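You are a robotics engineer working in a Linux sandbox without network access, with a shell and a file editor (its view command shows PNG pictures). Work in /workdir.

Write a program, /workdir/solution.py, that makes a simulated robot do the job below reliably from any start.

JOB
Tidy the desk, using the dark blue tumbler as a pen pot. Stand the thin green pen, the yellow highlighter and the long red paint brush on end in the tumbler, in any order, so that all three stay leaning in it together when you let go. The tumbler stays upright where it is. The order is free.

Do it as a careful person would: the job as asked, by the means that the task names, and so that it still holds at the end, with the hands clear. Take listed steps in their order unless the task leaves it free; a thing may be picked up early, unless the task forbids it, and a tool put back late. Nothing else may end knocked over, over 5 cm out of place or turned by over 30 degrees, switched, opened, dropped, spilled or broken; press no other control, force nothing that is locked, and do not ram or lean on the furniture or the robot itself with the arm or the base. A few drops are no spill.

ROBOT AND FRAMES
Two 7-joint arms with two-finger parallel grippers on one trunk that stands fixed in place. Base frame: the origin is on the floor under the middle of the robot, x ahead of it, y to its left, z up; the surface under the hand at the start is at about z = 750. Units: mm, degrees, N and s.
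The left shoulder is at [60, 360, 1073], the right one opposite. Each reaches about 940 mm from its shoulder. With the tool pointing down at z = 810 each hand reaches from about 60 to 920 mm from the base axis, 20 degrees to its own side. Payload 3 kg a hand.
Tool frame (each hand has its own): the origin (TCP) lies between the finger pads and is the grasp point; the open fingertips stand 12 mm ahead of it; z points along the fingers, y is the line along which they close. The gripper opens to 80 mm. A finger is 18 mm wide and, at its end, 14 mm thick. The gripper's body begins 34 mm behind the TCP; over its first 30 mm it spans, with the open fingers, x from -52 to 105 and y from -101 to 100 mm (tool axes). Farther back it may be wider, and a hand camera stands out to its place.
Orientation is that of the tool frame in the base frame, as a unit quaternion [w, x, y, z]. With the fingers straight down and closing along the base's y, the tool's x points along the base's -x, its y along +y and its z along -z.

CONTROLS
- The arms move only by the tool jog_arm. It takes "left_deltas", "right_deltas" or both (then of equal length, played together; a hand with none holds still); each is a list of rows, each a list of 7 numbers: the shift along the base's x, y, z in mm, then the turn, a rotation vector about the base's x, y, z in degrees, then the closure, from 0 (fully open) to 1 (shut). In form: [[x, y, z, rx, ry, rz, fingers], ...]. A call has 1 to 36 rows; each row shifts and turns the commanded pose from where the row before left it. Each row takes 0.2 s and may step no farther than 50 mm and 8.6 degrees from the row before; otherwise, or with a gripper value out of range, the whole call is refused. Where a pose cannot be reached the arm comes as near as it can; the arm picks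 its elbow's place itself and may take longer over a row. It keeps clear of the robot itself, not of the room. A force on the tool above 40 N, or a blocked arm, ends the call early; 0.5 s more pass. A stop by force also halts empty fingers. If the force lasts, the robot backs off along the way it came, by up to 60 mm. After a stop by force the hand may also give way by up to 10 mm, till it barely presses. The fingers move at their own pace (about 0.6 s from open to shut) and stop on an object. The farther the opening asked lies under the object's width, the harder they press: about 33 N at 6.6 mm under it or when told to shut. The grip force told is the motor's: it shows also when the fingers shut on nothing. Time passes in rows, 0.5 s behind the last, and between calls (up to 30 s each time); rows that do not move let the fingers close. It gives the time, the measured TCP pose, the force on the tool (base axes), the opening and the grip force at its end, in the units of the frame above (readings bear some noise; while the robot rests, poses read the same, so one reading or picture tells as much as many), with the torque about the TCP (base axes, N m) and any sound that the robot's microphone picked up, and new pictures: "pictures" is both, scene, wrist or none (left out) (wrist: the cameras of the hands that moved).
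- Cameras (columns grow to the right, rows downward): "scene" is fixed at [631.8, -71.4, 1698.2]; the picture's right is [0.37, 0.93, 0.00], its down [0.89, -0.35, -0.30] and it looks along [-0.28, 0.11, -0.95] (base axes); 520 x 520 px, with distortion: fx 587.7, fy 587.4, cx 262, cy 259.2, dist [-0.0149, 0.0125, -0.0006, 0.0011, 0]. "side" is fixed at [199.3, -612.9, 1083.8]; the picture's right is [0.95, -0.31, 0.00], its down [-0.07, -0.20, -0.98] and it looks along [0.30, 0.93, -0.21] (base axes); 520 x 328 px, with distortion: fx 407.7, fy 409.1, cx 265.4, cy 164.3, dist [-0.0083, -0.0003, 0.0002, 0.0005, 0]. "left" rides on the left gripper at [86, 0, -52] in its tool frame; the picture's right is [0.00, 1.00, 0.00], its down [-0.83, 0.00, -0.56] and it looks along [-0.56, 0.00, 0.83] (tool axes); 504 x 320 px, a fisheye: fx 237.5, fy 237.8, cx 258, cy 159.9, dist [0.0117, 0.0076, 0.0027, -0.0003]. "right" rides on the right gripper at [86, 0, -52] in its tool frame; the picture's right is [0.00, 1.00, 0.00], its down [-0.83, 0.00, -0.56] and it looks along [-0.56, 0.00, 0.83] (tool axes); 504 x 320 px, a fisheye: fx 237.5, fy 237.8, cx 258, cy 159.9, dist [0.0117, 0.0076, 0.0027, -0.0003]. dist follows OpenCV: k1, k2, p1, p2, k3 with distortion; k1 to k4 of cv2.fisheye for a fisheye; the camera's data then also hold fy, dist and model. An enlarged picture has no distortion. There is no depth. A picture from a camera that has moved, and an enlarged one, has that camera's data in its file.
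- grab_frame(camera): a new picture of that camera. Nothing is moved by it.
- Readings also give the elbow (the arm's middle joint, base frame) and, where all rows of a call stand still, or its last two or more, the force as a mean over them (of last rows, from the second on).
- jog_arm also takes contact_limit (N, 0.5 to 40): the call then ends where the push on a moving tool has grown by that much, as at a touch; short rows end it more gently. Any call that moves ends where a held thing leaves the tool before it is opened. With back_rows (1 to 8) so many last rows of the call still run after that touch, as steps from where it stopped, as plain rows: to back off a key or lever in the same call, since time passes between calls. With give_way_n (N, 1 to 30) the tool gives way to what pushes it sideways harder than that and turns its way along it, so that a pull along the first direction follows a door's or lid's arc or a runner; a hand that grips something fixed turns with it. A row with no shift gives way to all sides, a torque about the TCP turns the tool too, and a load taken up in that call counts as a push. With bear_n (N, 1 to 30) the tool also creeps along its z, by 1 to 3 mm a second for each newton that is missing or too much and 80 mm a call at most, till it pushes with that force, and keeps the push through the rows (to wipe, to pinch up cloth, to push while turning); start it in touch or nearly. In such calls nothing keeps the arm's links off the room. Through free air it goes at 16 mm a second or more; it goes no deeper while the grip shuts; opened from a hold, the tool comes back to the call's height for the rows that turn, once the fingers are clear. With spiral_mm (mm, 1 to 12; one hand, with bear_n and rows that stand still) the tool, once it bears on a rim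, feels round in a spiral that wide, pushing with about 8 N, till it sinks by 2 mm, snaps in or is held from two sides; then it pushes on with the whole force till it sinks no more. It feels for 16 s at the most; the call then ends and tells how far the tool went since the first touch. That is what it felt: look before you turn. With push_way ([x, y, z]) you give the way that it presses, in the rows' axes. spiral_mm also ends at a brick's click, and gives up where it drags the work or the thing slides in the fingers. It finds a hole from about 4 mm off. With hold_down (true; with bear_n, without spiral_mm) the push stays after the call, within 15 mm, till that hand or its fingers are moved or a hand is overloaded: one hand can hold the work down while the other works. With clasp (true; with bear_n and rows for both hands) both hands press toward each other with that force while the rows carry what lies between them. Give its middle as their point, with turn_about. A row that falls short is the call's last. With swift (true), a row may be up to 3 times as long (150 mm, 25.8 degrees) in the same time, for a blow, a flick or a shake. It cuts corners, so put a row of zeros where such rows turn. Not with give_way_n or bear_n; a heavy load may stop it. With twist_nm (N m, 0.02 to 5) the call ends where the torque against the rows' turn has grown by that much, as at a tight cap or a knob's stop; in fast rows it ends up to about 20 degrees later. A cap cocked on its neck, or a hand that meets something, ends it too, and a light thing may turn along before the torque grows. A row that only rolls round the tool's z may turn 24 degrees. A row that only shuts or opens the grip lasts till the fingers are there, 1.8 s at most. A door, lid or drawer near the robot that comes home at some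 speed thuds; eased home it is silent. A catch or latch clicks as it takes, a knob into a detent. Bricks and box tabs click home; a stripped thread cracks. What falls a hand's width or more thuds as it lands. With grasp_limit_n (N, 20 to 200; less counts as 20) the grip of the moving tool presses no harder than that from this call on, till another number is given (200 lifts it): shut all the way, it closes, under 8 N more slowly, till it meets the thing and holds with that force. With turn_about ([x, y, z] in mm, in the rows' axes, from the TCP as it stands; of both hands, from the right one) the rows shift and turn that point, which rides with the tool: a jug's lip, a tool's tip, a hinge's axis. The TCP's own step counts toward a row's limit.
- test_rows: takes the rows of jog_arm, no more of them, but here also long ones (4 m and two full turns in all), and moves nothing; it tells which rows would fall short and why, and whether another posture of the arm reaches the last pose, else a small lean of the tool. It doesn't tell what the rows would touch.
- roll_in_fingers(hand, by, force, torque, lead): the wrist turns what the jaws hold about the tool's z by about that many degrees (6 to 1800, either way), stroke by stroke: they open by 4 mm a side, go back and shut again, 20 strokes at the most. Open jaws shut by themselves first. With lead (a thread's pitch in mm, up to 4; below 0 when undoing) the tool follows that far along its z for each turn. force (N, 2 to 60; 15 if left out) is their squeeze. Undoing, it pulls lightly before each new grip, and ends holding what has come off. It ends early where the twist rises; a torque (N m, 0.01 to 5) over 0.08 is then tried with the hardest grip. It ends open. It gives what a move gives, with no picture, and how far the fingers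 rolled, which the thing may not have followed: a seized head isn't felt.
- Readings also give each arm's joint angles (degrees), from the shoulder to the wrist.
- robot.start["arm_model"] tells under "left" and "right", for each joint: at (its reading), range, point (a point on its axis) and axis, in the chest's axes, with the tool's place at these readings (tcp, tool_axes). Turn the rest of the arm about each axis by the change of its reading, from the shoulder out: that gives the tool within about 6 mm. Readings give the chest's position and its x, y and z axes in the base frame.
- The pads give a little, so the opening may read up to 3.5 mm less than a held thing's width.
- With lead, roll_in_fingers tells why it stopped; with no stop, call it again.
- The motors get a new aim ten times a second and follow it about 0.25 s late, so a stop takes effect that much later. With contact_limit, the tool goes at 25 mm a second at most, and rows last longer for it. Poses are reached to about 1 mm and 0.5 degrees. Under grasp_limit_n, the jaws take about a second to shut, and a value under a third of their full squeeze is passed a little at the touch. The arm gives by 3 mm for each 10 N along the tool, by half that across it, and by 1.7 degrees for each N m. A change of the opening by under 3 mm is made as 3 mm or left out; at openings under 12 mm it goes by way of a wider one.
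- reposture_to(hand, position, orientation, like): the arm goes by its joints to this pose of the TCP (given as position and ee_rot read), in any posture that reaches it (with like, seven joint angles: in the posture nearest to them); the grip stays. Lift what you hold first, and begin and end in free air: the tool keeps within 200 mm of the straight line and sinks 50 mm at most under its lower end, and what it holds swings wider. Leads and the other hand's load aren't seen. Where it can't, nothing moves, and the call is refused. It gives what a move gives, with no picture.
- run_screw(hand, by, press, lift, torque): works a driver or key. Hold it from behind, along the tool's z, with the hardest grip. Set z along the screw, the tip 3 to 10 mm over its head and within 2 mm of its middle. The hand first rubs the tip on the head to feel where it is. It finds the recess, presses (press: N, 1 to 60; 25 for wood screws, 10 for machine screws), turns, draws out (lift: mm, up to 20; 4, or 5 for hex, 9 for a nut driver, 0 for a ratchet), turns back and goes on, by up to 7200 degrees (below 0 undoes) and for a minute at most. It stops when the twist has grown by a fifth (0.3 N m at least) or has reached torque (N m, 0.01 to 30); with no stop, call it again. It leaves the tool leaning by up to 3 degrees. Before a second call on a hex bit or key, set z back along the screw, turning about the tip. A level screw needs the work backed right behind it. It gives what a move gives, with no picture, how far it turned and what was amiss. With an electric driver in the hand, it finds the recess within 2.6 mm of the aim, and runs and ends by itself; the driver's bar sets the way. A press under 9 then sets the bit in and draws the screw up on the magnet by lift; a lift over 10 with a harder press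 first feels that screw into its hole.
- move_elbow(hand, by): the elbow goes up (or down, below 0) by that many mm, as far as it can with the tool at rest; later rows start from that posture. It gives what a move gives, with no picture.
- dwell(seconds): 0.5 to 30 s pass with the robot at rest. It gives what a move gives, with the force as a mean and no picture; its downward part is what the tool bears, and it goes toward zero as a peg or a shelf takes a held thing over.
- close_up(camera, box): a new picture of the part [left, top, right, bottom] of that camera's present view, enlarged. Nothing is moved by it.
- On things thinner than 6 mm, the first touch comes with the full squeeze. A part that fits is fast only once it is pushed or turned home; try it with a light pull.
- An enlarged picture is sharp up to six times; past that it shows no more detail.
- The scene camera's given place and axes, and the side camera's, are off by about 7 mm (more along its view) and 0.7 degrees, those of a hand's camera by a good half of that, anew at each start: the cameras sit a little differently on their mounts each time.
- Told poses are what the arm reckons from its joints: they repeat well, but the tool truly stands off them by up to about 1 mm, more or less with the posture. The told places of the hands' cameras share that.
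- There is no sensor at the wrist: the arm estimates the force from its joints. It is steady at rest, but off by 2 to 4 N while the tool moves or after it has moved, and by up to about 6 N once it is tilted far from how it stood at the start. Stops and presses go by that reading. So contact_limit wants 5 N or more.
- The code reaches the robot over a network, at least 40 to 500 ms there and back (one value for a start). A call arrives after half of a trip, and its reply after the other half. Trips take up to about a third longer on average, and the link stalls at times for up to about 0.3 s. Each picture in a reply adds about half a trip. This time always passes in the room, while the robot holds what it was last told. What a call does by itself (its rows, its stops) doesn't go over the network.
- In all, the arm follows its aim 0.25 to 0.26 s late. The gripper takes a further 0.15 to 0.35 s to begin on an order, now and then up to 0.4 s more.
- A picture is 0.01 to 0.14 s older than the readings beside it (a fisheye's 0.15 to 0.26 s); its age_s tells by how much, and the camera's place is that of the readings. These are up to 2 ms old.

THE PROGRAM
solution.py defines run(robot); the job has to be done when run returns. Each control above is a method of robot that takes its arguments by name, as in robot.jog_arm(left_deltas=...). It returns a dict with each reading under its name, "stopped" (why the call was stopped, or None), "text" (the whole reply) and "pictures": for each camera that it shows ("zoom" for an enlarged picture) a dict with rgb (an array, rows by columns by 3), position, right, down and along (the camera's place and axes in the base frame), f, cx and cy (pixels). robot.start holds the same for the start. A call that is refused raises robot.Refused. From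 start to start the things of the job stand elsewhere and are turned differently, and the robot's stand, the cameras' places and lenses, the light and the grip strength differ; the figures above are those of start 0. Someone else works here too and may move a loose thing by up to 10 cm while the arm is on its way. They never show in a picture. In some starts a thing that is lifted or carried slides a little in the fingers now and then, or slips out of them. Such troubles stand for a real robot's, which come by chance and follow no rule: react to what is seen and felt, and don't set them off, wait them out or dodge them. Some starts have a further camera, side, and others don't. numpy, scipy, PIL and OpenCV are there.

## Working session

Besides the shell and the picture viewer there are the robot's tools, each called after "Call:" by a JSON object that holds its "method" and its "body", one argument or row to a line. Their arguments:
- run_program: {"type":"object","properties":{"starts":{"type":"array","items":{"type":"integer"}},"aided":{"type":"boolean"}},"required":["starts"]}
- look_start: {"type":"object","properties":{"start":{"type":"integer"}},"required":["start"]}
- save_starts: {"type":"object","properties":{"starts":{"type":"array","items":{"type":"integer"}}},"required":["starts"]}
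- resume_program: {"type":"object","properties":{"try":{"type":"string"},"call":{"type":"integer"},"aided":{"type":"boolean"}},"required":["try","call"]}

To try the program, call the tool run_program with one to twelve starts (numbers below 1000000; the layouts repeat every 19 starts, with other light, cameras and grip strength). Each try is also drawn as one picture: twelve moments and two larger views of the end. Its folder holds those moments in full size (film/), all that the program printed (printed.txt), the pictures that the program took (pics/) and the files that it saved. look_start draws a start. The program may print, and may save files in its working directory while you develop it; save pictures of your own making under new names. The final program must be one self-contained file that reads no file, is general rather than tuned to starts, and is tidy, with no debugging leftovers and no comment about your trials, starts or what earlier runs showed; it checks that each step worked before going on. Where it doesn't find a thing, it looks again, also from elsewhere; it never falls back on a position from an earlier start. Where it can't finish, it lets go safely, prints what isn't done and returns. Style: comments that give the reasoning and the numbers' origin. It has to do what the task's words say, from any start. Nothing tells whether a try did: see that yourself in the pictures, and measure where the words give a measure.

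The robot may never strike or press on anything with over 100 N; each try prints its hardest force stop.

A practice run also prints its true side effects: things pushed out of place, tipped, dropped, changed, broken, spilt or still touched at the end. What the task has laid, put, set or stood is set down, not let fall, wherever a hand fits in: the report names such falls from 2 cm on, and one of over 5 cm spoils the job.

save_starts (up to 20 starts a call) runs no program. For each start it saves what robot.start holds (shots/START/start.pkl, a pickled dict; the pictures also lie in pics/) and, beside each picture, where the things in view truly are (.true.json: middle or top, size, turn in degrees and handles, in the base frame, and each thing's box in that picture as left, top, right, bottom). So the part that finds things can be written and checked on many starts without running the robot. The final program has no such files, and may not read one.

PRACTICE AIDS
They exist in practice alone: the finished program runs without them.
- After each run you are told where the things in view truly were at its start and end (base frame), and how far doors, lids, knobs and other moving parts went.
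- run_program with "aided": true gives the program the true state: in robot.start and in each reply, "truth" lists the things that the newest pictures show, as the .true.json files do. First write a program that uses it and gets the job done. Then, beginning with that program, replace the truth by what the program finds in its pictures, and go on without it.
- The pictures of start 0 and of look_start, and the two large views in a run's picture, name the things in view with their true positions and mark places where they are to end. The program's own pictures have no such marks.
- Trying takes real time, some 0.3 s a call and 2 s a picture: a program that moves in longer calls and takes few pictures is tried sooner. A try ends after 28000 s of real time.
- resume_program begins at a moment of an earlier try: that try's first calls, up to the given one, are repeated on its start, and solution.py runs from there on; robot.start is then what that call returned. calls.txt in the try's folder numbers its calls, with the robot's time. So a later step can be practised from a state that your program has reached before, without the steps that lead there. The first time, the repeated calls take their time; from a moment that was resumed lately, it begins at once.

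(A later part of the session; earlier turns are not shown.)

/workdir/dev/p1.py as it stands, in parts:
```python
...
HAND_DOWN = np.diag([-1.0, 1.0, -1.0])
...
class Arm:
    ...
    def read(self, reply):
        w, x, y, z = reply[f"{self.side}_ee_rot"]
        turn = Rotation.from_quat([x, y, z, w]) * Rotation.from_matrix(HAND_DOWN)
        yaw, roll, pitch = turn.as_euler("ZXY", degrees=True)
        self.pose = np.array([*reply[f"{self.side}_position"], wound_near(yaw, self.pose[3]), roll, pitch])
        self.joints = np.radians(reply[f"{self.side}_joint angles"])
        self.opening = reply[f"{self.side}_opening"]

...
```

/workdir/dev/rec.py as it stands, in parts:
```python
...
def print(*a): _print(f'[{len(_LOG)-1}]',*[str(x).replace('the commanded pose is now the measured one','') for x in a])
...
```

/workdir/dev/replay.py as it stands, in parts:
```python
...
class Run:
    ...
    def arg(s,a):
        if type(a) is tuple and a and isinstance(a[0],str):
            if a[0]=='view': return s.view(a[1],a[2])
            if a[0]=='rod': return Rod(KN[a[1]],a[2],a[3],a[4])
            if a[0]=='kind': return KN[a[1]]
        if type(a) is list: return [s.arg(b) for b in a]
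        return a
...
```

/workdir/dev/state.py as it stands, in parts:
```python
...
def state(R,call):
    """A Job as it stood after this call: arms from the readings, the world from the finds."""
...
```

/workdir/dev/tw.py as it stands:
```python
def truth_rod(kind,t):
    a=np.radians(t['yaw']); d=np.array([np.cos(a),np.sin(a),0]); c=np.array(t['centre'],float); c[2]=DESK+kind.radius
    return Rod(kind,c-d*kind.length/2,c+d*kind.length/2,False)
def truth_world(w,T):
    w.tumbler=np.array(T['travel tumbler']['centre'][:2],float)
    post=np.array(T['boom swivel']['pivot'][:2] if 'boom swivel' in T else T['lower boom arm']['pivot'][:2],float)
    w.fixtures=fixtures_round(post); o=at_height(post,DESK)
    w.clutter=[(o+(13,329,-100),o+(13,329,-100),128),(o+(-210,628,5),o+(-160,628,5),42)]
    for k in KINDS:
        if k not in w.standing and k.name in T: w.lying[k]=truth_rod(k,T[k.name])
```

Call:
{"method": "run_program", "body": {
  "starts": [14,15,35,36,21,25]
}}

```text
start 14: the program ran to its end; ended at 354 s after 203 calls; force stops 0; side effects: none; picture: runs/011_start14/film.png
truly, at the start (base frame, mm): pen middle [453.0, -102.0, 755.0], turned 8.0 degrees; travel tumbler middle [542.0, -2.0, 808.0], turned -138.0 degrees; highlighter middle [487.0, -164.0, 758.0], turned 169.0 degrees; paint brush middle [436.0, 157.0, 756.0], turned 9.0 degrees; lower boom arm middle [650.0, -256.0, 1029.0], turned to -0.0 degrees (shut -25.0, open 20.0); upper boom arm middle [648.0, 32.0, 1251.0], turned to -0.0 degrees (shut -20.0, open 45.0); boom swivel middle [650.0, -265.0, 806.0], turned to -0.0 degrees (shut -20.0, open 75.0); knotted sock middle [649.0, -261.0, 780.0]; microphone middle [650.0, 447.0, 1174.0], turned to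 -0.0 degrees (shut -35.0, open 35.0); knotted sock middle [563.0, -277.0, 696.0]; mouse wheel middle [495.0, 366.0, 784.0], turned to 0.0 degrees (shut 0.0, open 360.0); computer mouse middle [465.0, 362.0, 773.0], turned -82.0 degrees; leather wallet middle [663.0, 64.0, 757.0]
truly, at the end (base frame, mm): pen middle [535.0, 5.0, 817.0], turned -97.0 degrees; travel tumbler middle [542.0, -2.0, 808.0], turned -137.0 degrees; highlighter middle [549.0, 9.0, 815.0], turned 64.0 degrees; paint brush middle [542.0, 4.0, 843.0], turned 109.0 degrees; lower boom arm middle [650.0, -256.0, 1029.0], turned to -0.0 degrees (shut -25.0, open 20.0); microphone middle [650.0, 447.0, 1174.0], turned to -0.0 degrees (shut -35.0, open 35.0); mouse wheel middle [495.0, 366.0, 784.0], turned to -0.0 degrees (shut 0.0, open 360.0); computer mouse middle [465.0, 362.0, 773.0], turned -82.0 degrees; black keyboard mute key middle [450.0, 522.0, 774.0], slid to -0.0 (shut 0.0, open 4.0); black keyboard number pad enter key middle [469.0, 522.0, 774.0], slid to -0.0 (shut 0.0, open 4.0); black keyboard calc key middle [488.0, 523.0, 774.0], slid to -0.0 (shut 0.0, open 4.0); black keyboard number pad dot key middle [449.0, 541.0, 774.0], slid to -0.0 (shut 0.0, open 4.0); black keyboard number pad three key middle [468.0, 541.0, 774.0], slid to -0.0 (shut 0.0, open 4.0); black keyboard plus key middle [507.0, 523.0, 774.0], slid to -0.0 (shut 0.0, open 4.0); black keyboard number pad six key middle [487.0, 542.0, 774.0], slid to -0.0 (shut 0.0, open 4.0); black keyboard number pad minus key middle [526.0, 524.0, 774.0], slid to -0.0 (shut 0.0, open 4.0)
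truly, parts that move: lower boom arm turns from -25 (shut) to 20 (open) degrees: -0 at the start, -0 to -0 on the way, -0 at the end; upper boom arm turns from -20 (shut) to 45 (open) degrees: -0 at the start, -0 to -0 on the way, -0 at the end; boom swivel turns from -20 (shut) to 75 (open) degrees: -0 at the start, -0 to -0 on the way, -0 at the end; microphone turns from -35 (shut) to 35 (open) degrees: -0 at the start, -0 to -0 on the way, -0 at the end; mouse wheel turns from 0 (shut) to 360 (open) degrees: 0 at the start, 0 to 0 on the way, -0 at the end; black keyboard mute key slides from 0 (shut) to 4 (open) mm: -0 at the start, -0 to -0 on the way, -0 at the end; black keyboard number pad enter key slides from 0 (shut) to 4 (open) mm: -0 at the start, -0 to -0 on the way, -0 at the end; black keyboard calc key slides from 0 (shut) to 4 (open) mm: -0 at the start, -0 to -0 on the way, -0 at the end
[95] Fetching the pen: the pen is not where it was seen
[203] Done: all three stand in the tumbler.
cpu 52.7

start 15: the program ran to its end; ended at 365 s after 212 calls; force stops 0; side effects: none; picture: runs/011_start15/film.png
truly, at the start (base frame, mm): pen middle [462.0, 49.0, 755.0], turned -161.0 degrees; travel tumbler middle [539.0, 189.0, 808.0], turned -10.0 degrees; highlighter middle [535.0, -71.0, 758.0], turned 45.0 degrees; paint brush middle [343.0, 194.0, 756.0], turned -11.0 degrees; lower boom arm middle [650.0, -206.0, 1029.0], turned to -0.0 degrees (shut -25.0, open 20.0); upper boom arm middle [648.0, 82.0, 1251.0], turned to -0.0 degrees (shut -20.0, open 45.0); microphone middle [650.0, 497.0, 1174.0], turned to -0.0 degrees (shut -35.0, open 35.0); mouse wheel middle [495.0, 416.0, 784.0], turned to 0.0 degrees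 (shut 0.0, open 360.0); computer mouse middle [465.0, 412.0, 773.0], turned -82.0 degrees; boom swivel middle [650.0, -215.0, 806.0], turned to -0.0 degrees (shut -20.0, open 75.0); knotted sock middle [649.0, -211.0, 780.0]; leather wallet middle [663.0, 114.0, 757.0]; studio speaker middle [888.0, 45.0, 930.0], turned -115.0 degrees; black keyboard number pad enter key middle [469.0, 572.0, 774.0], slid to -0.0 (shut 0.0, open 4.0); black keyboard mute key middle [450.0, 572.0, 774.0], slid to -0.0 (shut 0.0, open 4.0); black keyboard calc key middle [488.0, 573.0, 774.0], slid to -0.0 (shut 0.0, open 4.0)
truly, at the end (base frame, mm): pen middle [533.0, 181.0, 818.0], turned 108.0 degrees; travel tumbler middle [539.0, 189.0, 808.0], turned -11.0 degrees; highlighter middle [547.0, 179.0, 814.0], turned -69.0 degrees; paint brush middle [540.0, 182.0, 843.0], turned -86.0 degrees; lower boom arm middle [650.0, -206.0, 1029.0], turned to -0.0 degrees (shut -25.0, open 20.0); microphone middle [650.0, 497.0, 1174.0], turned to -0.0 degrees (shut -35.0, open 35.0); mouse wheel middle [495.0, 416.0, 784.0], turned to 0.0 degrees (shut 0.0, open 360.0); computer mouse middle [465.0, 412.0, 773.0], turned -82.0 degrees; black keyboard mute key middle [450.0, 572.0, 774.0], slid to -0.0 (shut 0.0, open 4.0); black keyboard number pad enter key middle [469.0, 572.0, 774.0], slid to -0.0 (shut 0.0, open 4.0); boom swivel middle [650.0, -215.0, 806.0], turned to -0.0 degrees (shut -20.0, open 75.0); black keyboard calc key middle [488.0, 573.0, 774.0], slid to -0.0 (shut 0.0, open 4.0); black keyboard number pad dot key middle [449.0, 591.0, 774.0], slid to -0.0 (shut 0.0, open 4.0); black keyboard plus key middle [507.0, 573.0, 774.0], slid to -0.0 (shut 0.0, open 4.0);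 black keyboard number pad three key middle [468.0, 591.0, 774.0], slid to -0.0 (shut 0.0, open 4.0); black keyboard number pad minus key middle [526.0, 574.0, 774.0], slid to -0.0 (shut 0.0, open 4.0)
truly, parts that move: lower boom arm turns from -25 (shut) to 20 (open) degrees: -0 at the start, -0 to -0 on the way, -0 at the end; upper boom arm turns from -20 (shut) to 45 (open) degrees: -0 at the start, -0 to -0 on the way, -0 at the end; microphone turns from -35 (shut) to 35 (open) degrees: -0 at the start, -0 to -0 on the way, -0 at the end; mouse wheel turns from 0 (shut) to 360 (open) degrees: 0 at the start, 0 to 0 on the way, 0 at the end; boom swivel turns from -20 (shut) to 75 (open) degrees: -0 at the start, -0 to -0 on the way, -0 at the end; black keyboard number pad enter key slides from 0 (shut) to 4 (open) mm: -0 at the start, -0 to -0 on the way, -0 at the end; black keyboard mute key slides from 0 (shut) to 4 (open) mm: -0 at the start, -0 to -0 on the way, -0 at the end; black keyboard calc key slides from 0 (shut) to 4 (open) mm: -0 at the start, -0 to -0 on the way, -0 at the end
[85] shifting pen [463.  49.] -163
[212] Done: all three stand in the tumbler.
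cpu 42.6

start 35: the program ran to its end; ended at 517 s after 256 calls; force stops 0; side effects: none; picture: runs/011_start35/film.png
truly, at the start (base frame, mm): pen middle [342.0, 23.0, 755.0], turned -153.0 degrees; travel tumbler middle [516.0, -30.0, 808.0], turned -48.0 degrees; highlighter middle [514.0, -127.0, 758.0], turned 170.0 degrees; paint brush middle [352.0, 165.0, 756.0], turned 22.0 degrees; lower boom arm middle [650.0, -206.0, 1029.0], turned to -0.0 degrees (shut -25.0, open 20.0); upper boom arm middle [648.0, 82.0, 1251.0], turned to -0.0 degrees (shut -20.0, open 45.0); microphone middle [650.0, 497.0, 1174.0], turned to -0.0 degrees (shut -35.0, open 35.0); computer mouse middle [465.0, 412.0, 773.0], turned -82.0 degrees; boom swivel middle [650.0, -215.0, 806.0], turned to -0.0 degrees (shut -20.0, open 75.0); leather wallet middle [663.0, 113.0, 757.0]; knotted sock middle [649.0, -211.0, 780.0]
truly, at the end (base frame, mm): pen middle [507.0, -14.0, 819.0], turned -132.0 degrees; travel tumbler middle [516.0, -30.0, 808.0], turned -48.0 degrees; highlighter middle [521.0, -25.0, 813.0], turned -123.0 degrees; paint brush middle [515.0, -53.0, 842.0], turned -136.0 degrees; lower boom arm middle [650.0, -206.0, 1029.0], turned to -0.0 degrees (shut -25.0, open 20.0); microphone middle [650.0, 497.0, 1174.0], turned to -0.0 degrees (shut -35.0, open 35.0); mouse wheel middle [495.0, 416.0, 784.0], turned to 0.0 degrees (shut 0.0, open 360.0); computer mouse middle [465.0, 412.0, 773.0], turned -82.0 degrees; black keyboard mute key middle [450.0, 572.0, 774.0], slid to -0.0 (shut 0.0, open 4.0); black keyboard number pad enter key middle [469.0, 572.0, 774.0], slid to -0.0 (shut 0.0, open 4.0); boom swivel middle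 [650.0, -215.0, 806.0], turned to -0.0 degrees (shut -20.0, open 75.0); black keyboard calc key middle [488.0, 573.0, 774.0], slid to -0.0 (shut 0.0, open 4.0); black keyboard number pad dot key middle [450.0, 591.0, 774.0], slid to -0.0 (shut 0.0, open 4.0); black keyboard plus key middle [507.0, 573.0, 774.0], slid to -0.0 (shut 0.0, open 4.0); black keyboard number pad three key middle [469.0, 591.0, 774.0], slid to -0.0 (shut 0.0, open 4.0); black keyboard number pad minus key middle [526.0, 574.0, 774.0], slid to -0.0 (shut 0.0, open 4.0)
truly, parts that move: lower boom arm turns from -25 (shut) to 20 (open) degrees: -0 at the start, -0 to -0 on the way, -0 at the end; upper boom arm turns from -20 (shut) to 45 (open) degrees: -0 at the start, -0 to -0 on the way, -0 at the end; microphone turns from -35 (shut) to 35 (open) degrees: -0 at the start, -0 to -0 on the way, -0 at the end; boom swivel turns from -20 (shut) to 75 (open) degrees: -0 at the start, -0 to -0 on the way, -0 at the end; black keyboard mute key slides from 0 (shut) to 4 (open) mm: -0 at the start, -0 to -0 on the way, -0 at the end; black keyboard number pad enter key slides from 0 (shut) to 4 (open) mm: -0 at the start, -0 to -0 on the way, -0 at the end; black keyboard calc key slides from 0 (shut) to 4 (open) mm: -0 at the start, -0 to -0 on the way, -0 at the end; black keyboard number pad dot key slides from 0 (shut) to 4 (open) mm: -0 at the start, -0 to -0 on the way, -0 at the end
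[38] shifting highlighter [ 512. -129.] 169
[80] Fetching the highlighter: the highlighter is not where it was seen
[256] Done: all three stand in the tumbler.
cpu 56.3

start 36: the program ran to its end; ended at 549 s after 266 calls; force stops 0; side effects: none; picture: runs/011_start36/film.png
truly, at the start (base frame, mm): pen middle [448.0, -1.0, 755.0], turned 142.0 degrees; travel tumbler middle [616.0, -42.0, 808.0], turned -102.0 degrees; highlighter middle [473.0, -155.0, 758.0], turned -104.0 degrees; paint brush middle [439.0, 156.0, 756.0], turned 162.0 degrees; lower boom arm middle [650.0, -206.0, 1029.0], turned to -0.0 degrees (shut -25.0, open 20.0); upper boom arm middle [648.0, 82.0, 1251.0], turned to -0.0 degrees (shut -20.0, open 45.0); microphone middle [650.0, 497.0, 1174.0], turned to -0.0 degrees (shut -35.0, open 35.0); leather wallet middle [663.0, 113.0, 757.0]; mouse wheel middle [495.0, 416.0, 784.0], turned to 0.0 degrees (shut 0.0, open 360.0); computer mouse middle [465.0, 412.0, 773.0], turned -82.0 degrees; studio speaker middle [888.0, 45.0, 930.0], turned -115.0 degrees; boom swivel middle [650.0, -215.0, 806.0], turned to -0.0 degrees (shut -20.0, open 75.0); knotted sock middle [649.0, -211.0, 780.0]
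truly, at the end (base frame, mm): pen middle [623.0, -60.0, 819.0], turned 154.0 degrees; travel tumbler middle [623.0, -47.0, 808.0], turned -101.0 degrees; highlighter middle [631.0, -51.0, 814.0], turned 160.0 degrees; paint brush middle [603.0, -56.0, 841.0], turned -115.0 degrees; lower boom arm middle [650.0, -206.0, 1029.0], turned to -0.0 degrees (shut -25.0, open 20.0); microphone middle [650.0, 497.0, 1174.0], turned to -0.0 degrees (shut -35.0, open 35.0); mouse wheel middle [495.0, 416.0, 784.0], turned to 0.0 degrees (shut 0.0, open 360.0); computer mouse middle [465.0, 412.0, 773.0], turned -82.0 degrees; boom swivel middle [650.0, -215.0, 806.0], turned to -0.0 degrees (shut -20.0, open 75.0); upper boom arm middle [648.0, 82.0, 1251.0], turned to -0.0 degrees (shut -20.0, open 45.0); knotted sock middle [649.0, -211.0, 780.0]; black keyboard mute key middle [450.0, 572.0, 774.0], slid to -0.0 (shut 0.0, open 4.0); black keyboard number pad enter key middle [469.0, 572.0, 774.0], slid to -0.0 (shut 0.0, open 4.0); black keyboard calc key middle [488.0, 573.0, 774.0], slid to -0.0 (shut 0.0, open 4.0); black keyboard plus key middle [507.0, 573.0, 774.0], slid to -0.0 (shut 0.0, open 4.0); black keyboard number pad minus key middle [526.0, 574.0, 774.0], slid to -0.0 (shut 0.0, open 4.0)
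truly, parts that move: lower boom arm turns from -25 (shut) to 20 (open) degrees: -0 at the start, -0 to -0 on the way, -0 at the end; upper boom arm turns from -20 (shut) to 45 (open) degrees: -0 at the start, -0 to -0 on the way, -0 at the end; microphone turns from -35 (shut) to 35 (open) degrees: -0 at the start, -0 to -0 on the way, -0 at the end; mouse wheel turns from 0 (shut) to 360 (open) degrees: 0 at the start, 0 to 0 on the way, 0 at the end; boom swivel turns from -20 (shut) to 75 (open) degrees: -0 at the start, -0 to -0 on the way, -0 at the end; black keyboard mute key slides from 0 (shut) to 4 (open) mm: -0 at the start, -0 to -0 on the way, -0 at the end; black keyboard number pad enter key slides from 0 (shut) to 4 (open) mm: -0 at the start, -0 to -0 on the way, -0 at the end; black keyboard calc key slides from 0 (shut) to 4 (open) mm: -0 at the start, -0 to -0 on the way, -0 at the end
[58] Fetching the highlighter: no way into the tumbler with the highlighter held as it is
[140] Fetching the pen: the fingers landed on something beside the pen
[215] Fetching the paint brush: the paint brush is not where it was seen
[266] Stopped: no free way home for the right hand
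[266] Done: all three stand in the tumbler.
cpu 68.9

start 21: the program ran to its end; ended at 403 s after 209 calls; force stops 0; side effects: none; picture: runs/011_start21/film.png
truly, at the start (base frame, mm): pen middle [340.0, 67.0, 755.0], turned 106.0 degrees; travel tumbler middle [512.0, -5.0, 808.0], turned -138.0 degrees; highlighter middle [519.0, 131.0, 758.0], turned -56.0 degrees; paint brush middle [445.0, 253.0, 756.0], turned 9.0 degrees; lower boom arm middle [650.0, -156.0, 1029.0], turned to -0.0 degrees (shut -25.0, open 20.0); upper boom arm middle [648.0, 132.0, 1251.0], turned to -0.0 degrees (shut -20.0, open 45.0); microphone middle [650.0, 547.0, 1174.0], turned to -0.0 degrees (shut -35.0, open 35.0); boom swivel middle [650.0, -165.0, 806.0], turned to -0.0 degrees (shut -20.0, open 75.0); computer mouse middle [465.0, 462.0, 773.0], turned -82.0 degrees; knotted sock middle [649.0, -161.0, 780.0]; leather wallet middle [663.0, 163.0, 757.0]; black keyboard mute key middle [450.0, 622.0, 774.0], slid to -0.0 (shut 0.0, open 4.0); black keyboard number pad enter key middle [469.0, 622.0, 774.0], slid to -0.0 (shut 0.0, open 4.0); black keyboard calc key middle [488.0, 623.0, 774.0], slid to -0.0 (shut 0.0, open 4.0); knotted sock middle [563.0, -177.0, 696.0]; black keyboard plus key middle [507.0, 623.0, 774.0], slid to -0.0 (shut 0.0, open 4.0)
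truly, at the end (base frame, mm): pen middle [514.0, -17.0, 818.0], turned 157.0 degrees; travel tumbler middle [512.0, -5.0, 808.0], turned -138.0 degrees; highlighter middle [512.0, 4.0, 814.0], turned -92.0 degrees; paint brush middle [522.0, -9.0, 845.0], turned -129.0 degrees; lower boom arm middle [650.0, -156.0, 1029.0], turned to -0.0 degrees (shut -25.0, open 20.0); microphone middle [650.0, 547.0, 1174.0], turned to -0.0 degrees (shut -35.0, open 35.0); mouse wheel middle [495.0, 466.0, 784.0], turned to 0.0 degrees (shut 0.0, open 360.0); computer mouse middle [465.0, 462.0, 773.0], turned -82.0 degrees; boom swivel middle [650.0, -165.0, 806.0], turned to -0.0 degrees (shut -20.0, open 75.0); upper boom arm middle [648.0, 132.0, 1251.0], turned to -0.0 degrees (shut -20.0, open 45.0); black keyboard mute key middle [450.0, 622.0, 774.0], slid to -0.0 (shut 0.0, open 4.0); black keyboard number pad enter key middle [469.0, 622.0, 774.0], slid to -0.0 (shut 0.0, open 4.0); black keyboard calc key middle [488.0, 623.0, 774.0], slid to -0.0 (shut 0.0, open 4.0); black keyboard plus key middle [507.0, 623.0, 774.0], slid to -0.0 (shut 0.0, open 4.0); black keyboard number pad dot key middle [450.0, 641.0, 774.0], slid to -0.0 (shut 0.0, open 4.0); black keyboard number pad three key middle [469.0, 641.0, 774.0], slid to -0.0 (shut 0.0, open 4.0)
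truly, parts that move: lower boom arm turns from -25 (shut) to 20 (open) degrees: -0 at the start, -0 to -0 on the way, -0 at the end; upper boom arm turns from -20 (shut) to 45 (open) degrees: -0 at the start, -0 to -0 on the way, -0 at the end; microphone turns from -35 (shut) to 35 (open) degrees: -0 at the start, -0 to -0 on the way, -0 at the end; boom swivel turns from -20 (shut) to 75 (open) degrees: -0 at the start, -0 to -0 on the way, -0 at the end; black keyboard mute key slides from 0 (shut) to 4 (open) mm: -0 at the start, -0 to -0 on the way, -0 at the end; black keyboard number pad enter key slides from 0 (shut) to 4 (open) mm: -0 at the start, -0 to -0 on the way, -0 at the end; black keyboard calc key slides from 0 (shut) to 4 (open) mm: -0 at the start, -0 to -0 on the way, -0 at the end; black keyboard plus key slides from 0 (shut) to 4 (open) mm: -0 at the start, -0 to -0 on the way, -0 at the end
[149] Fetching the paint brush: the paint brush is not where it was seen
[209] Done: all three stand in the tumbler.
cpu 45.0

start 25: the program ran to its end; ended at 406 s after 262 calls; force stops 0; side effects: none; picture: runs/011_start25/film.png
truly, at the start (base frame, mm): pen middle [343.0, -95.0, 755.0], turned 90.0 degrees; travel tumbler middle [423.0, 30.0, 808.0], turned 27.0 degrees; highlighter middle [559.0, -38.0, 758.0], turned -53.0 degrees; paint brush middle [434.0, 155.0, 756.0], turned -172.0 degrees; lower boom arm middle [650.0, -256.0, 1029.0], turned to -0.0 degrees (shut -25.0, open 20.0); upper boom arm middle [648.0, 32.0, 1251.0], turned to -0.0 degrees (shut -20.0, open 45.0); microphone middle [650.0, 447.0, 1174.0], turned to -0.0 degrees (shut -35.0, open 35.0); boom swivel middle [650.0, -265.0, 806.0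], turned to -0.0 degrees (shut -20.0, open 75.0); computer mouse middle [465.0, 362.0, 773.0], turned -82.0 degrees; knotted sock middle [649.0, -261.0, 780.0]; leather wallet middle [663.0, 64.0, 757.0]; knotted sock middle [563.0, -277.0, 696.0]
truly, at the end (base frame, mm): pen middle [415.0, 37.0, 817.0], turned -99.0 degrees; travel tumbler middle [423.0, 29.0, 808.0], turned 28.0 degrees; highlighter middle [430.0, 39.0, 814.0], turned 54.0 degrees; paint brush middle [404.0, 22.0, 840.0], turned 167.0 degrees; lower boom arm middle [650.0, -256.0, 1029.0], turned to -0.0 degrees (shut -25.0, open 20.0); microphone middle [650.0, 447.0, 1174.0], turned to -0.0 degrees (shut -35.0, open 35.0); mouse wheel middle [495.0, 366.0, 784.0], turned to 0.0 degrees (shut 0.0, open 360.0); computer mouse middle [465.0, 362.0, 773.0], turned -82.0 degrees; black keyboard mute key middle [450.0, 522.0, 774.0], slid to -0.0 (shut 0.0, open 4.0); black keyboard number pad enter key middle [469.0, 522.0, 774.0], slid to -0.0 (shut 0.0, open 4.0); black keyboard calc key middle [488.0, 523.0, 774.0], slid to -0.0 (shut 0.0, open 4.0); black keyboard number pad dot key middle [449.0, 541.0, 774.0], slid to -0.0 (shut 0.0, open 4.0); black keyboard number pad three key middle [468.0, 541.0, 774.0], slid to -0.0 (shut 0.0, open 4.0); black keyboard plus key middle [507.0, 523.0, 774.0], slid to -0.0 (shut 0.0, open 4.0); black keyboard number pad six key middle [487.0, 542.0, 774.0], slid to -0.0 (shut 0.0, open 4.0); black keyboard number pad minus key middle [526.0, 524.0, 774.0], slid to -0.0 (shut 0.0, open 4.0)
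truly, parts that move: lower boom arm turns from -25 (shut) to 20 (open) degrees: -0 at the start, -0 to -0 on the way, -0 at the end; upper boom arm turns from -20 (shut) to 45 (open) degrees: -0 at the start, -0 to -0 on the way, -0 at the end; microphone turns from -35 (shut) to 35 (open) degrees: -0 at the start, -0 to -0 on the way, -0 at the end; boom swivel turns from -20 (shut) to 75 (open) degrees: -0 at the start, -0 to -0 on the way, -0 at the end; black keyboard mute key slides from 0 (shut) to 4 (open) mm: -0 at the start, -0 to -0 on the way, -0 at the end; black keyboard number pad enter key slides from 0 (shut) to 4 (open) mm: -0 at the start, -0 to -0 on the way, -0 at the end; black keyboard calc key slides from 0 (shut) to 4 (open) mm: -0 at the start, -0 to -0 on the way, -0 at the end; black keyboard number pad dot key slides from 0 (shut) to 4 (open) mm: -0 at the start, -0 to -0 on the way, -0 at the end
[38] shifting highlighter [558. -41.] -52
[262] Done: all three stand in the tumbler.
cpu 50.0
```

View /workdir/runs/011_start36/film.png

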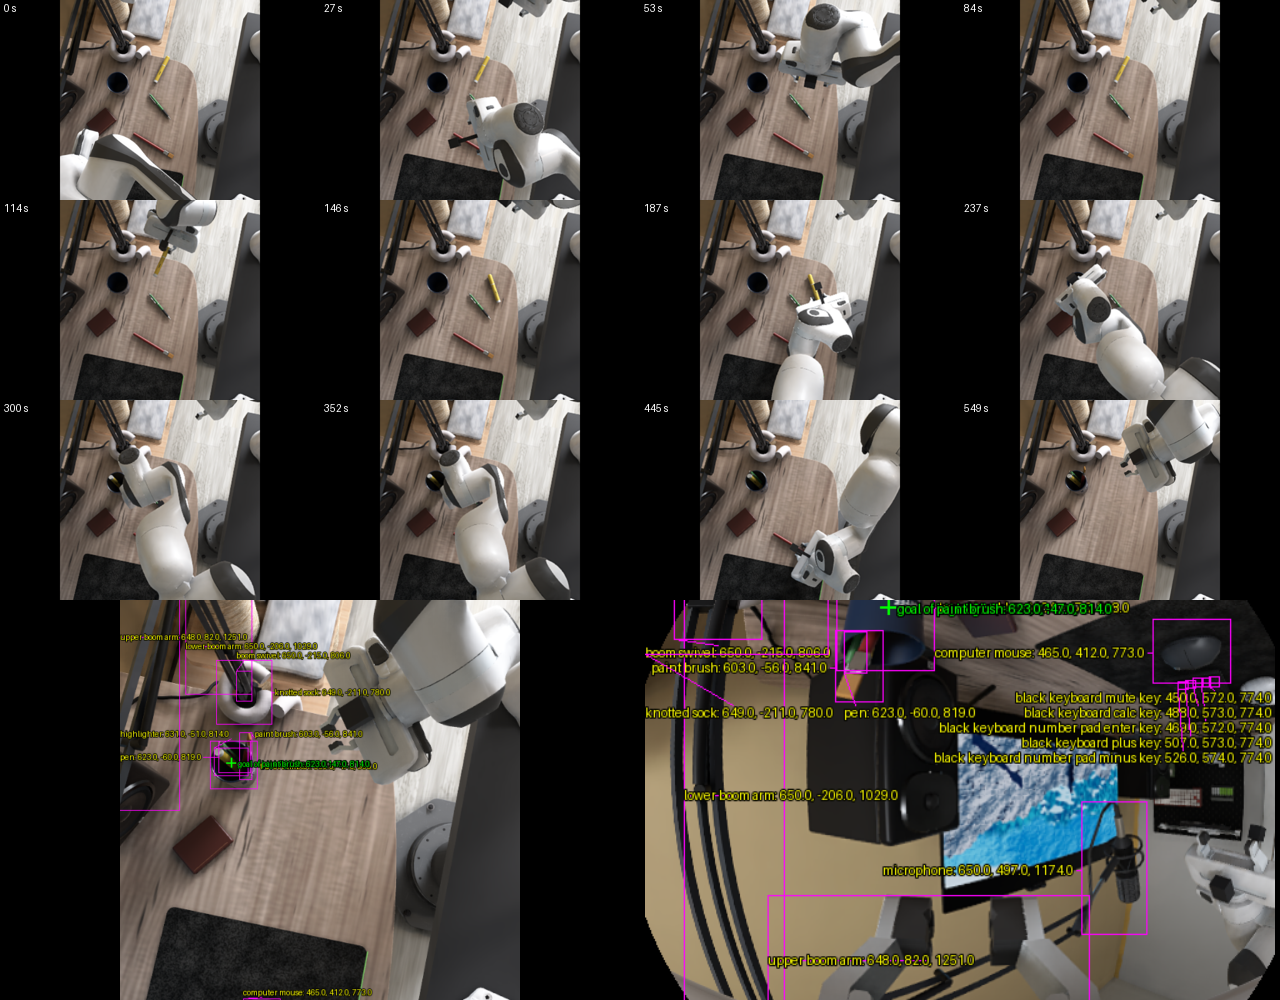

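```bash
cd /workdir; cat dev/ld.py dev/show.py dev/state.py dev/c4.py; cat runs/011_start36/calls.txt | sed -n '38,62p;125,142p;230,270p' | cut -c1-200
```

```text
import pickle,sys,time,glob,os
sys.path.insert(0,'/workdir/dev')
from mont import mont
def load(d):
    import cv2
    log=pickle.load(open(d+'/log.pkl','rb'))
    for n,k,rep in log:
        for p in rep.get('pictures',{}).values():
            if p['rgb'].ndim<3: p['rgb']=cv2.imdecode(p['rgb'],1)
    return log
def truth(log):
    T={}
    for n,k,rep in log:
        for t in rep.get('truth',[]): T[t['name']]=t
    return T
def views_of(log,View,mounts=None):
    out=[]
    for n,k,rep in log[1:]:
        if n in('grab_frame','close_up') and k['camera'] in('left','right'):
            p=list(rep['pictures'].values())[0]
            out.append(View(k['camera'],p,*([mounts[k['camera']]] if mounts else [])))
    return out
# python3 dev/show.py RUNDIR COLS [call indexes | a:b]  -> m.png of the pictures taken in those calls
exec(open('/workdir/dev/ld.py').read())
log=load(sys.argv[1]); cols=int(sys.argv[2]); sel=[]
for a in sys.argv[3:]:
    sel+=list(range(*map(int,a.split(':')))) if ':' in a else [int(a)]
ims=[];lab=[]
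for i,(n,k,rep) in enumerate(log):
    if i and (not sel or i in sel):
        for c,p in rep.get('pictures',{}).items(): ims.append(p['rgb'][...,::-1].copy()); lab.append(f"{i} {k.get('camera',c)} t={rep.get('time_s')}")
mont(ims,cols,'/workdir/m.png',lab); print(len(ims))
exec(open('/workdir/dev/replay.py').read())
exec(open('/workdir/dev/tw.py').read())
class Fake:
    def __init__(s,start): s.start=start
def state(R,call):
    """A Job as it stood after this call: arms from the readings, the world from the finds."""
    job=Job(Fake(R.log[0][2])); w=job.world
    for i,(n,k,rep) in enumerate(R.log[:call+1]):
        if 'left_position' in rep:
            for a in job.arms:
                if n=='jog_arm' and a.side+'_deltas' in k and not rep['stopped']:
                    D=np.array(k[a.side+'_deltas']); p=a.pose.copy(); r=Rotation.from_matrix(tool_axes(p))
                    for row in D:
                        r=Rotation.from_rotvec(row[3:6],degrees=True)*r
                        p[3]=wound_near((r*Rotation.from_matrix(HAND_DOWN)).as_euler('ZXY',degrees=True)[0],p[3])
                    a.pose[3]=p[3]; a.closure=D[-1,6]
                a.read(rep)
                if i<=2: a.home_joints=a.joints
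    for n,i,a,r in R.F:
        if i>call: break
        if n=='find_post': w.post=r[0]; w.fixtures=fixtures_round(w.post)
        if n=='find_tumbler' and len(a[0])>1: w.tumbler=r[0]
        if n=='find_clutter': w.clutter=[tuple(c) for c in r]
        if n=='find_lying' and r[1]>SURE_LYING: q=R.arg(r[0]); w.lying[q.kind]=q; w.standing.pop(q.kind,None)
        if n=='find_standing' and r[1]>SURE_STANDING: q=R.arg(r[0]); w.standing[q.kind]=q; w.lying.pop(q.kind,None)
    return job
def why(p,joints,waypoints):
    poses=steps(waypoints); arm=p.arm; q=joints; tr=[]
    for j,pose in enumerate(poses):
        t=arm.posed(pose,q).follow(pose[None])
        if t is None: return f'kin@{j}/{len(poses)} q={np.degrees(q).round()}'
        q=t[0]; tr.append(q)
    links=np.array([arm.link_balls(q) for q in tr]); g=p.world.gap(links)
    if g.min()<10: return f'links-world {g.min():.0f}@{g.argmin()}/{len(poses)}'
    if lowest(links).min()<DESK+25: return 'links low'
    hand=placed(poses,hand_balls(80))
    for nm,b,c in(('links',links,p.other.capsules()),('hand',hand,p.other.capsules()+[arm.column()])):
        for ci,cc in enumerate(c):
            g=capsule_gap(b,[cc])
            if g.min()<0: return f'{nm}-arm[{ci}] {g.min():.0f}@{g.argmin()}/{len(poses)}'
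    return 'ok'
__name__='x'
exec(open('/workdir/dev/mock.py').read())
src=open('/workdir/dev/state.py').read(); exec(src[src.index('def why'):])
_rh=Planner.route_home
def rh(s,trail):
    r=_rh(s,trail)
    if not r:
        a=s.arm; print('NOHOME',a.pose,np.degrees(a.joints)); print('  trail',np.array(trail)); 
        print('  direct',why(s,a.joints,[a.pose,HOME[a.side]]),'| back',why(s,a.joints,[a.pose,*trail[::-1],HOME[a.side]]))
        print('  hand gap',s.world.gap(placed(steps([a.pose,*trail[::-1],HOME[a.side]]),hand_balls(a.opening))))
        sys.exit()
    return r
Planner.route_home=rh
seed=int(sys.argv[2]); M=Mock(seed%19,seed,int(sys.argv[1])); M.errands=M.shifts=0; run(M)
38 74.3 s close_up
39 84.0 s jog_arm
40 90.7 s jog_arm
41 92.0 s dwell
42 92.3 s grab_frame
43 94.2 s jog_arm
44 98.6 s jog_arm
45 100.0 s dwell
46 100.3 s grab_frame
47 102.1 s jog_arm
48 103.6 s jog_arm
49 107.5 s jog_arm
50 108.5 s jog_arm
51 110.0 s dwell
52 110.3 s grab_frame
53 112.5 s jog_arm
54 114.2 s jog_arm
55 115.6 s dwell
56 115.9 s close_up
57 117.4 s dwell
58 117.8 s grab_frame
59 120.4 s jog_arm
60 124.8 s jog_arm
61 129.8 s jog_arm
62 133.8 s jog_arm
125 273.4 s dwell
126 273.8 s close_up
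127 275.3 s dwell
128 275.6 s close_up
129 283.9 s jog_arm
130 288.3 s jog_arm
131 289.7 s dwell
132 290.0 s grab_frame
133 291.8 s jog_arm
134 296.3 s jog_arm
135 297.7 s dwell
136 298.0 s grab_frame
137 300.0 s jog_arm
138 301.8 s jog_arm
139 302.8 s jog_arm
140 304.5 s jog_arm
141 305.5 s jog_arm
142 309.8 s jog_arm
230 483.4 s dwell
231 483.7 s grab_frame
232 485.6 s jog_arm
233 490.0 s jog_arm
234 491.4 s dwell
235 491.7 s grab_frame
236 493.6 s jog_arm
237 495.1 s jog_arm
238 499.2 s jog_arm
239 500.3 s jog_arm
240 501.6 s dwell
241 502.0 s grab_frame
242 504.2 s jog_arm
243 505.9 s jog_arm
244 507.2 s dwell
245 507.6 s close_up
246 509.1 s dwell
247 509.4 s grab_frame
248 517.7 s jog_arm
249 519.1 s dwell
250 519.4 s close_up
251 521.0 s dwell
252 521.3 s grab_frame
253 524.6 s jog_arm
254 525.9 s dwell
255 526.3 s close_up
256 527.8 s dwell
257 528.2 s grab_frame
258 530.5 s jog_arm
259 534.6 s jog_arm
260 538.5 s jog_arm
261 539.5 s jog_arm
262 541.2 s jog_arm
263 543.3 s jog_arm
264 545.0 s jog_arm
265 546.9 s jog_arm
266 548.6 s jog_arm
```

```bash
cd /workdir; export OMP_NUM_THREADS=1; cat dev/replay.py dev/tw.py; cat > dev/d1.py <<'E'
# python3 dev/d1.py RUN a:b -> calls and finds
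exec(open('/workdir/dev/state.py').read())
np.set_printoptions(precision=1,suppress=True,linewidth=200)
R=Replay(sys.argv[1]); a,b=map(int,sys.argv[2].split(':'))
for i,(n,k,rep) in enumerate(R.log):
    if a<=i<b:
        if n=='jog_arm':
            s='left' if 'left_deltas' in k else 'right'
            w,x,y,z=rep[s+'_ee_rot']; e=(Rotation.from_quat([x,y,z,w])*Rotation.from_matrix(HAND_DOWN)).as_euler('ZXY',degrees=True)
            print(i,s,len(k[s+'_deltas']),'feel' if 'contact_limit' in k else '',np.r_[rep[s+'_position'],e],'F',np.array(rep[s+'_force']),'op',rep[s+'_opening'],'q',np.round(rep[s+'_joint angles']).astype(int),(rep['stopped'] or '')[:50])
        for fn,fi,fa,fr in R.F:
            if fi==i:
                if fn in('find_lying','find_standing','find_held'): r=R.arg(fr[0]); print('   ',i,fn,r.kind.name,r.foot,r.top,'%.2f'%fr[1])
                elif fn in('find_tumbler','find_post'): print('   ',i,fn,[v[1] for v in fa[0]],fr[0],'%.2f'%fr[1])
E
python3 dev/d1.py runs/011_start36 36:270 | grep -v 'find_lying' | cut -c1-190
```

```text
# replays recorded finder calls with the current source
exec(open('/workdir/dev/ld.py').read())
for _f in ('p1','p2','p2b','p3','p4'): exec(open(f'/workdir/dev/{_f}.py').read())
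np.set_printoptions(precision=1,suppress=True,linewidth=200)
KN={k.name:k for k in KINDS}
class Run:
    def __init__(s,d):
        s.d=d; s.log=load(d); s.F=pickle.load(open(d+'/finds.pkl','rb'))
        s.mounts=next((r for n,i,a,r in s.F if n=='calibrate'),None); s.cache={}
        s.TT=[]; o={}
        for n,k,rep in s.log:
            o=dict(o)
            for t in rep.get('truth',[]): o[t['name']]=t
            s.TT.append(o)
    def view(s,call,hid=None):
        if call not in s.cache:
            n,k,rep=s.log[call]; p=list(rep['pictures'].values())[0]
            v=View(k['camera'],p,s.mounts[k['camera']])
            if hid is not None: v.hidden=np.unpackbits(hid)[:v.hidden.size].reshape(v.hidden.shape)
            s.cache[call]=v
        return s.cache[call]
    def arg(s,a):
        if type(a) is tuple and a and isinstance(a[0],str):
            if a[0]=='view': return s.view(a[1],a[2])
            if a[0]=='rod': return Rod(KN[a[1]],a[2],a[3],a[4])
            if a[0]=='kind': return KN[a[1]]
        if type(a) is list: return [s.arg(b) for b in a]
        return a
    def calls(s,name):
        for n,i,a,r in s.F:
            if n==name: yield i,s.arg(a),s.arg(r),s.TT[i]
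def truth_rod(kind,t):
    a=np.radians(t['yaw']); d=np.array([np.cos(a),np.sin(a),0]); c=np.array(t['centre'],float); c[2]=DESK+kind.radius
    return Rod(kind,c-d*kind.length/2,c+d*kind.length/2,False)
def truth_world(w,T):
    w.tumbler=np.array(T['travel tumbler']['centre'][:2],float)
    post=np.array(T['boom swivel']['pivot'][:2] if 'boom swivel' in T else T['lower boom arm']['pivot'][:2],float)
    w.fixtures=fixtures_round(post); o=at_height(post,DESK)
    w.clutter=[(o+(13,329,-100),o+(13,329,-100),128),(o+(-210,628,5),o+(-160,628,5),42)]
    for k in KINDS:
        if k not in w.standing and k.name in T: w.lying[k]=truth_rod(k,T[k.name])Traceback (most recent call last):
  File "/workdir/dev/d1.py", line 4, in <module>
    R=Replay(sys.argv[1]); a,b=map(int,sys.argv[2].split(':'))
      ^^^^^^
NameError: name 'Replay' is not defined
```

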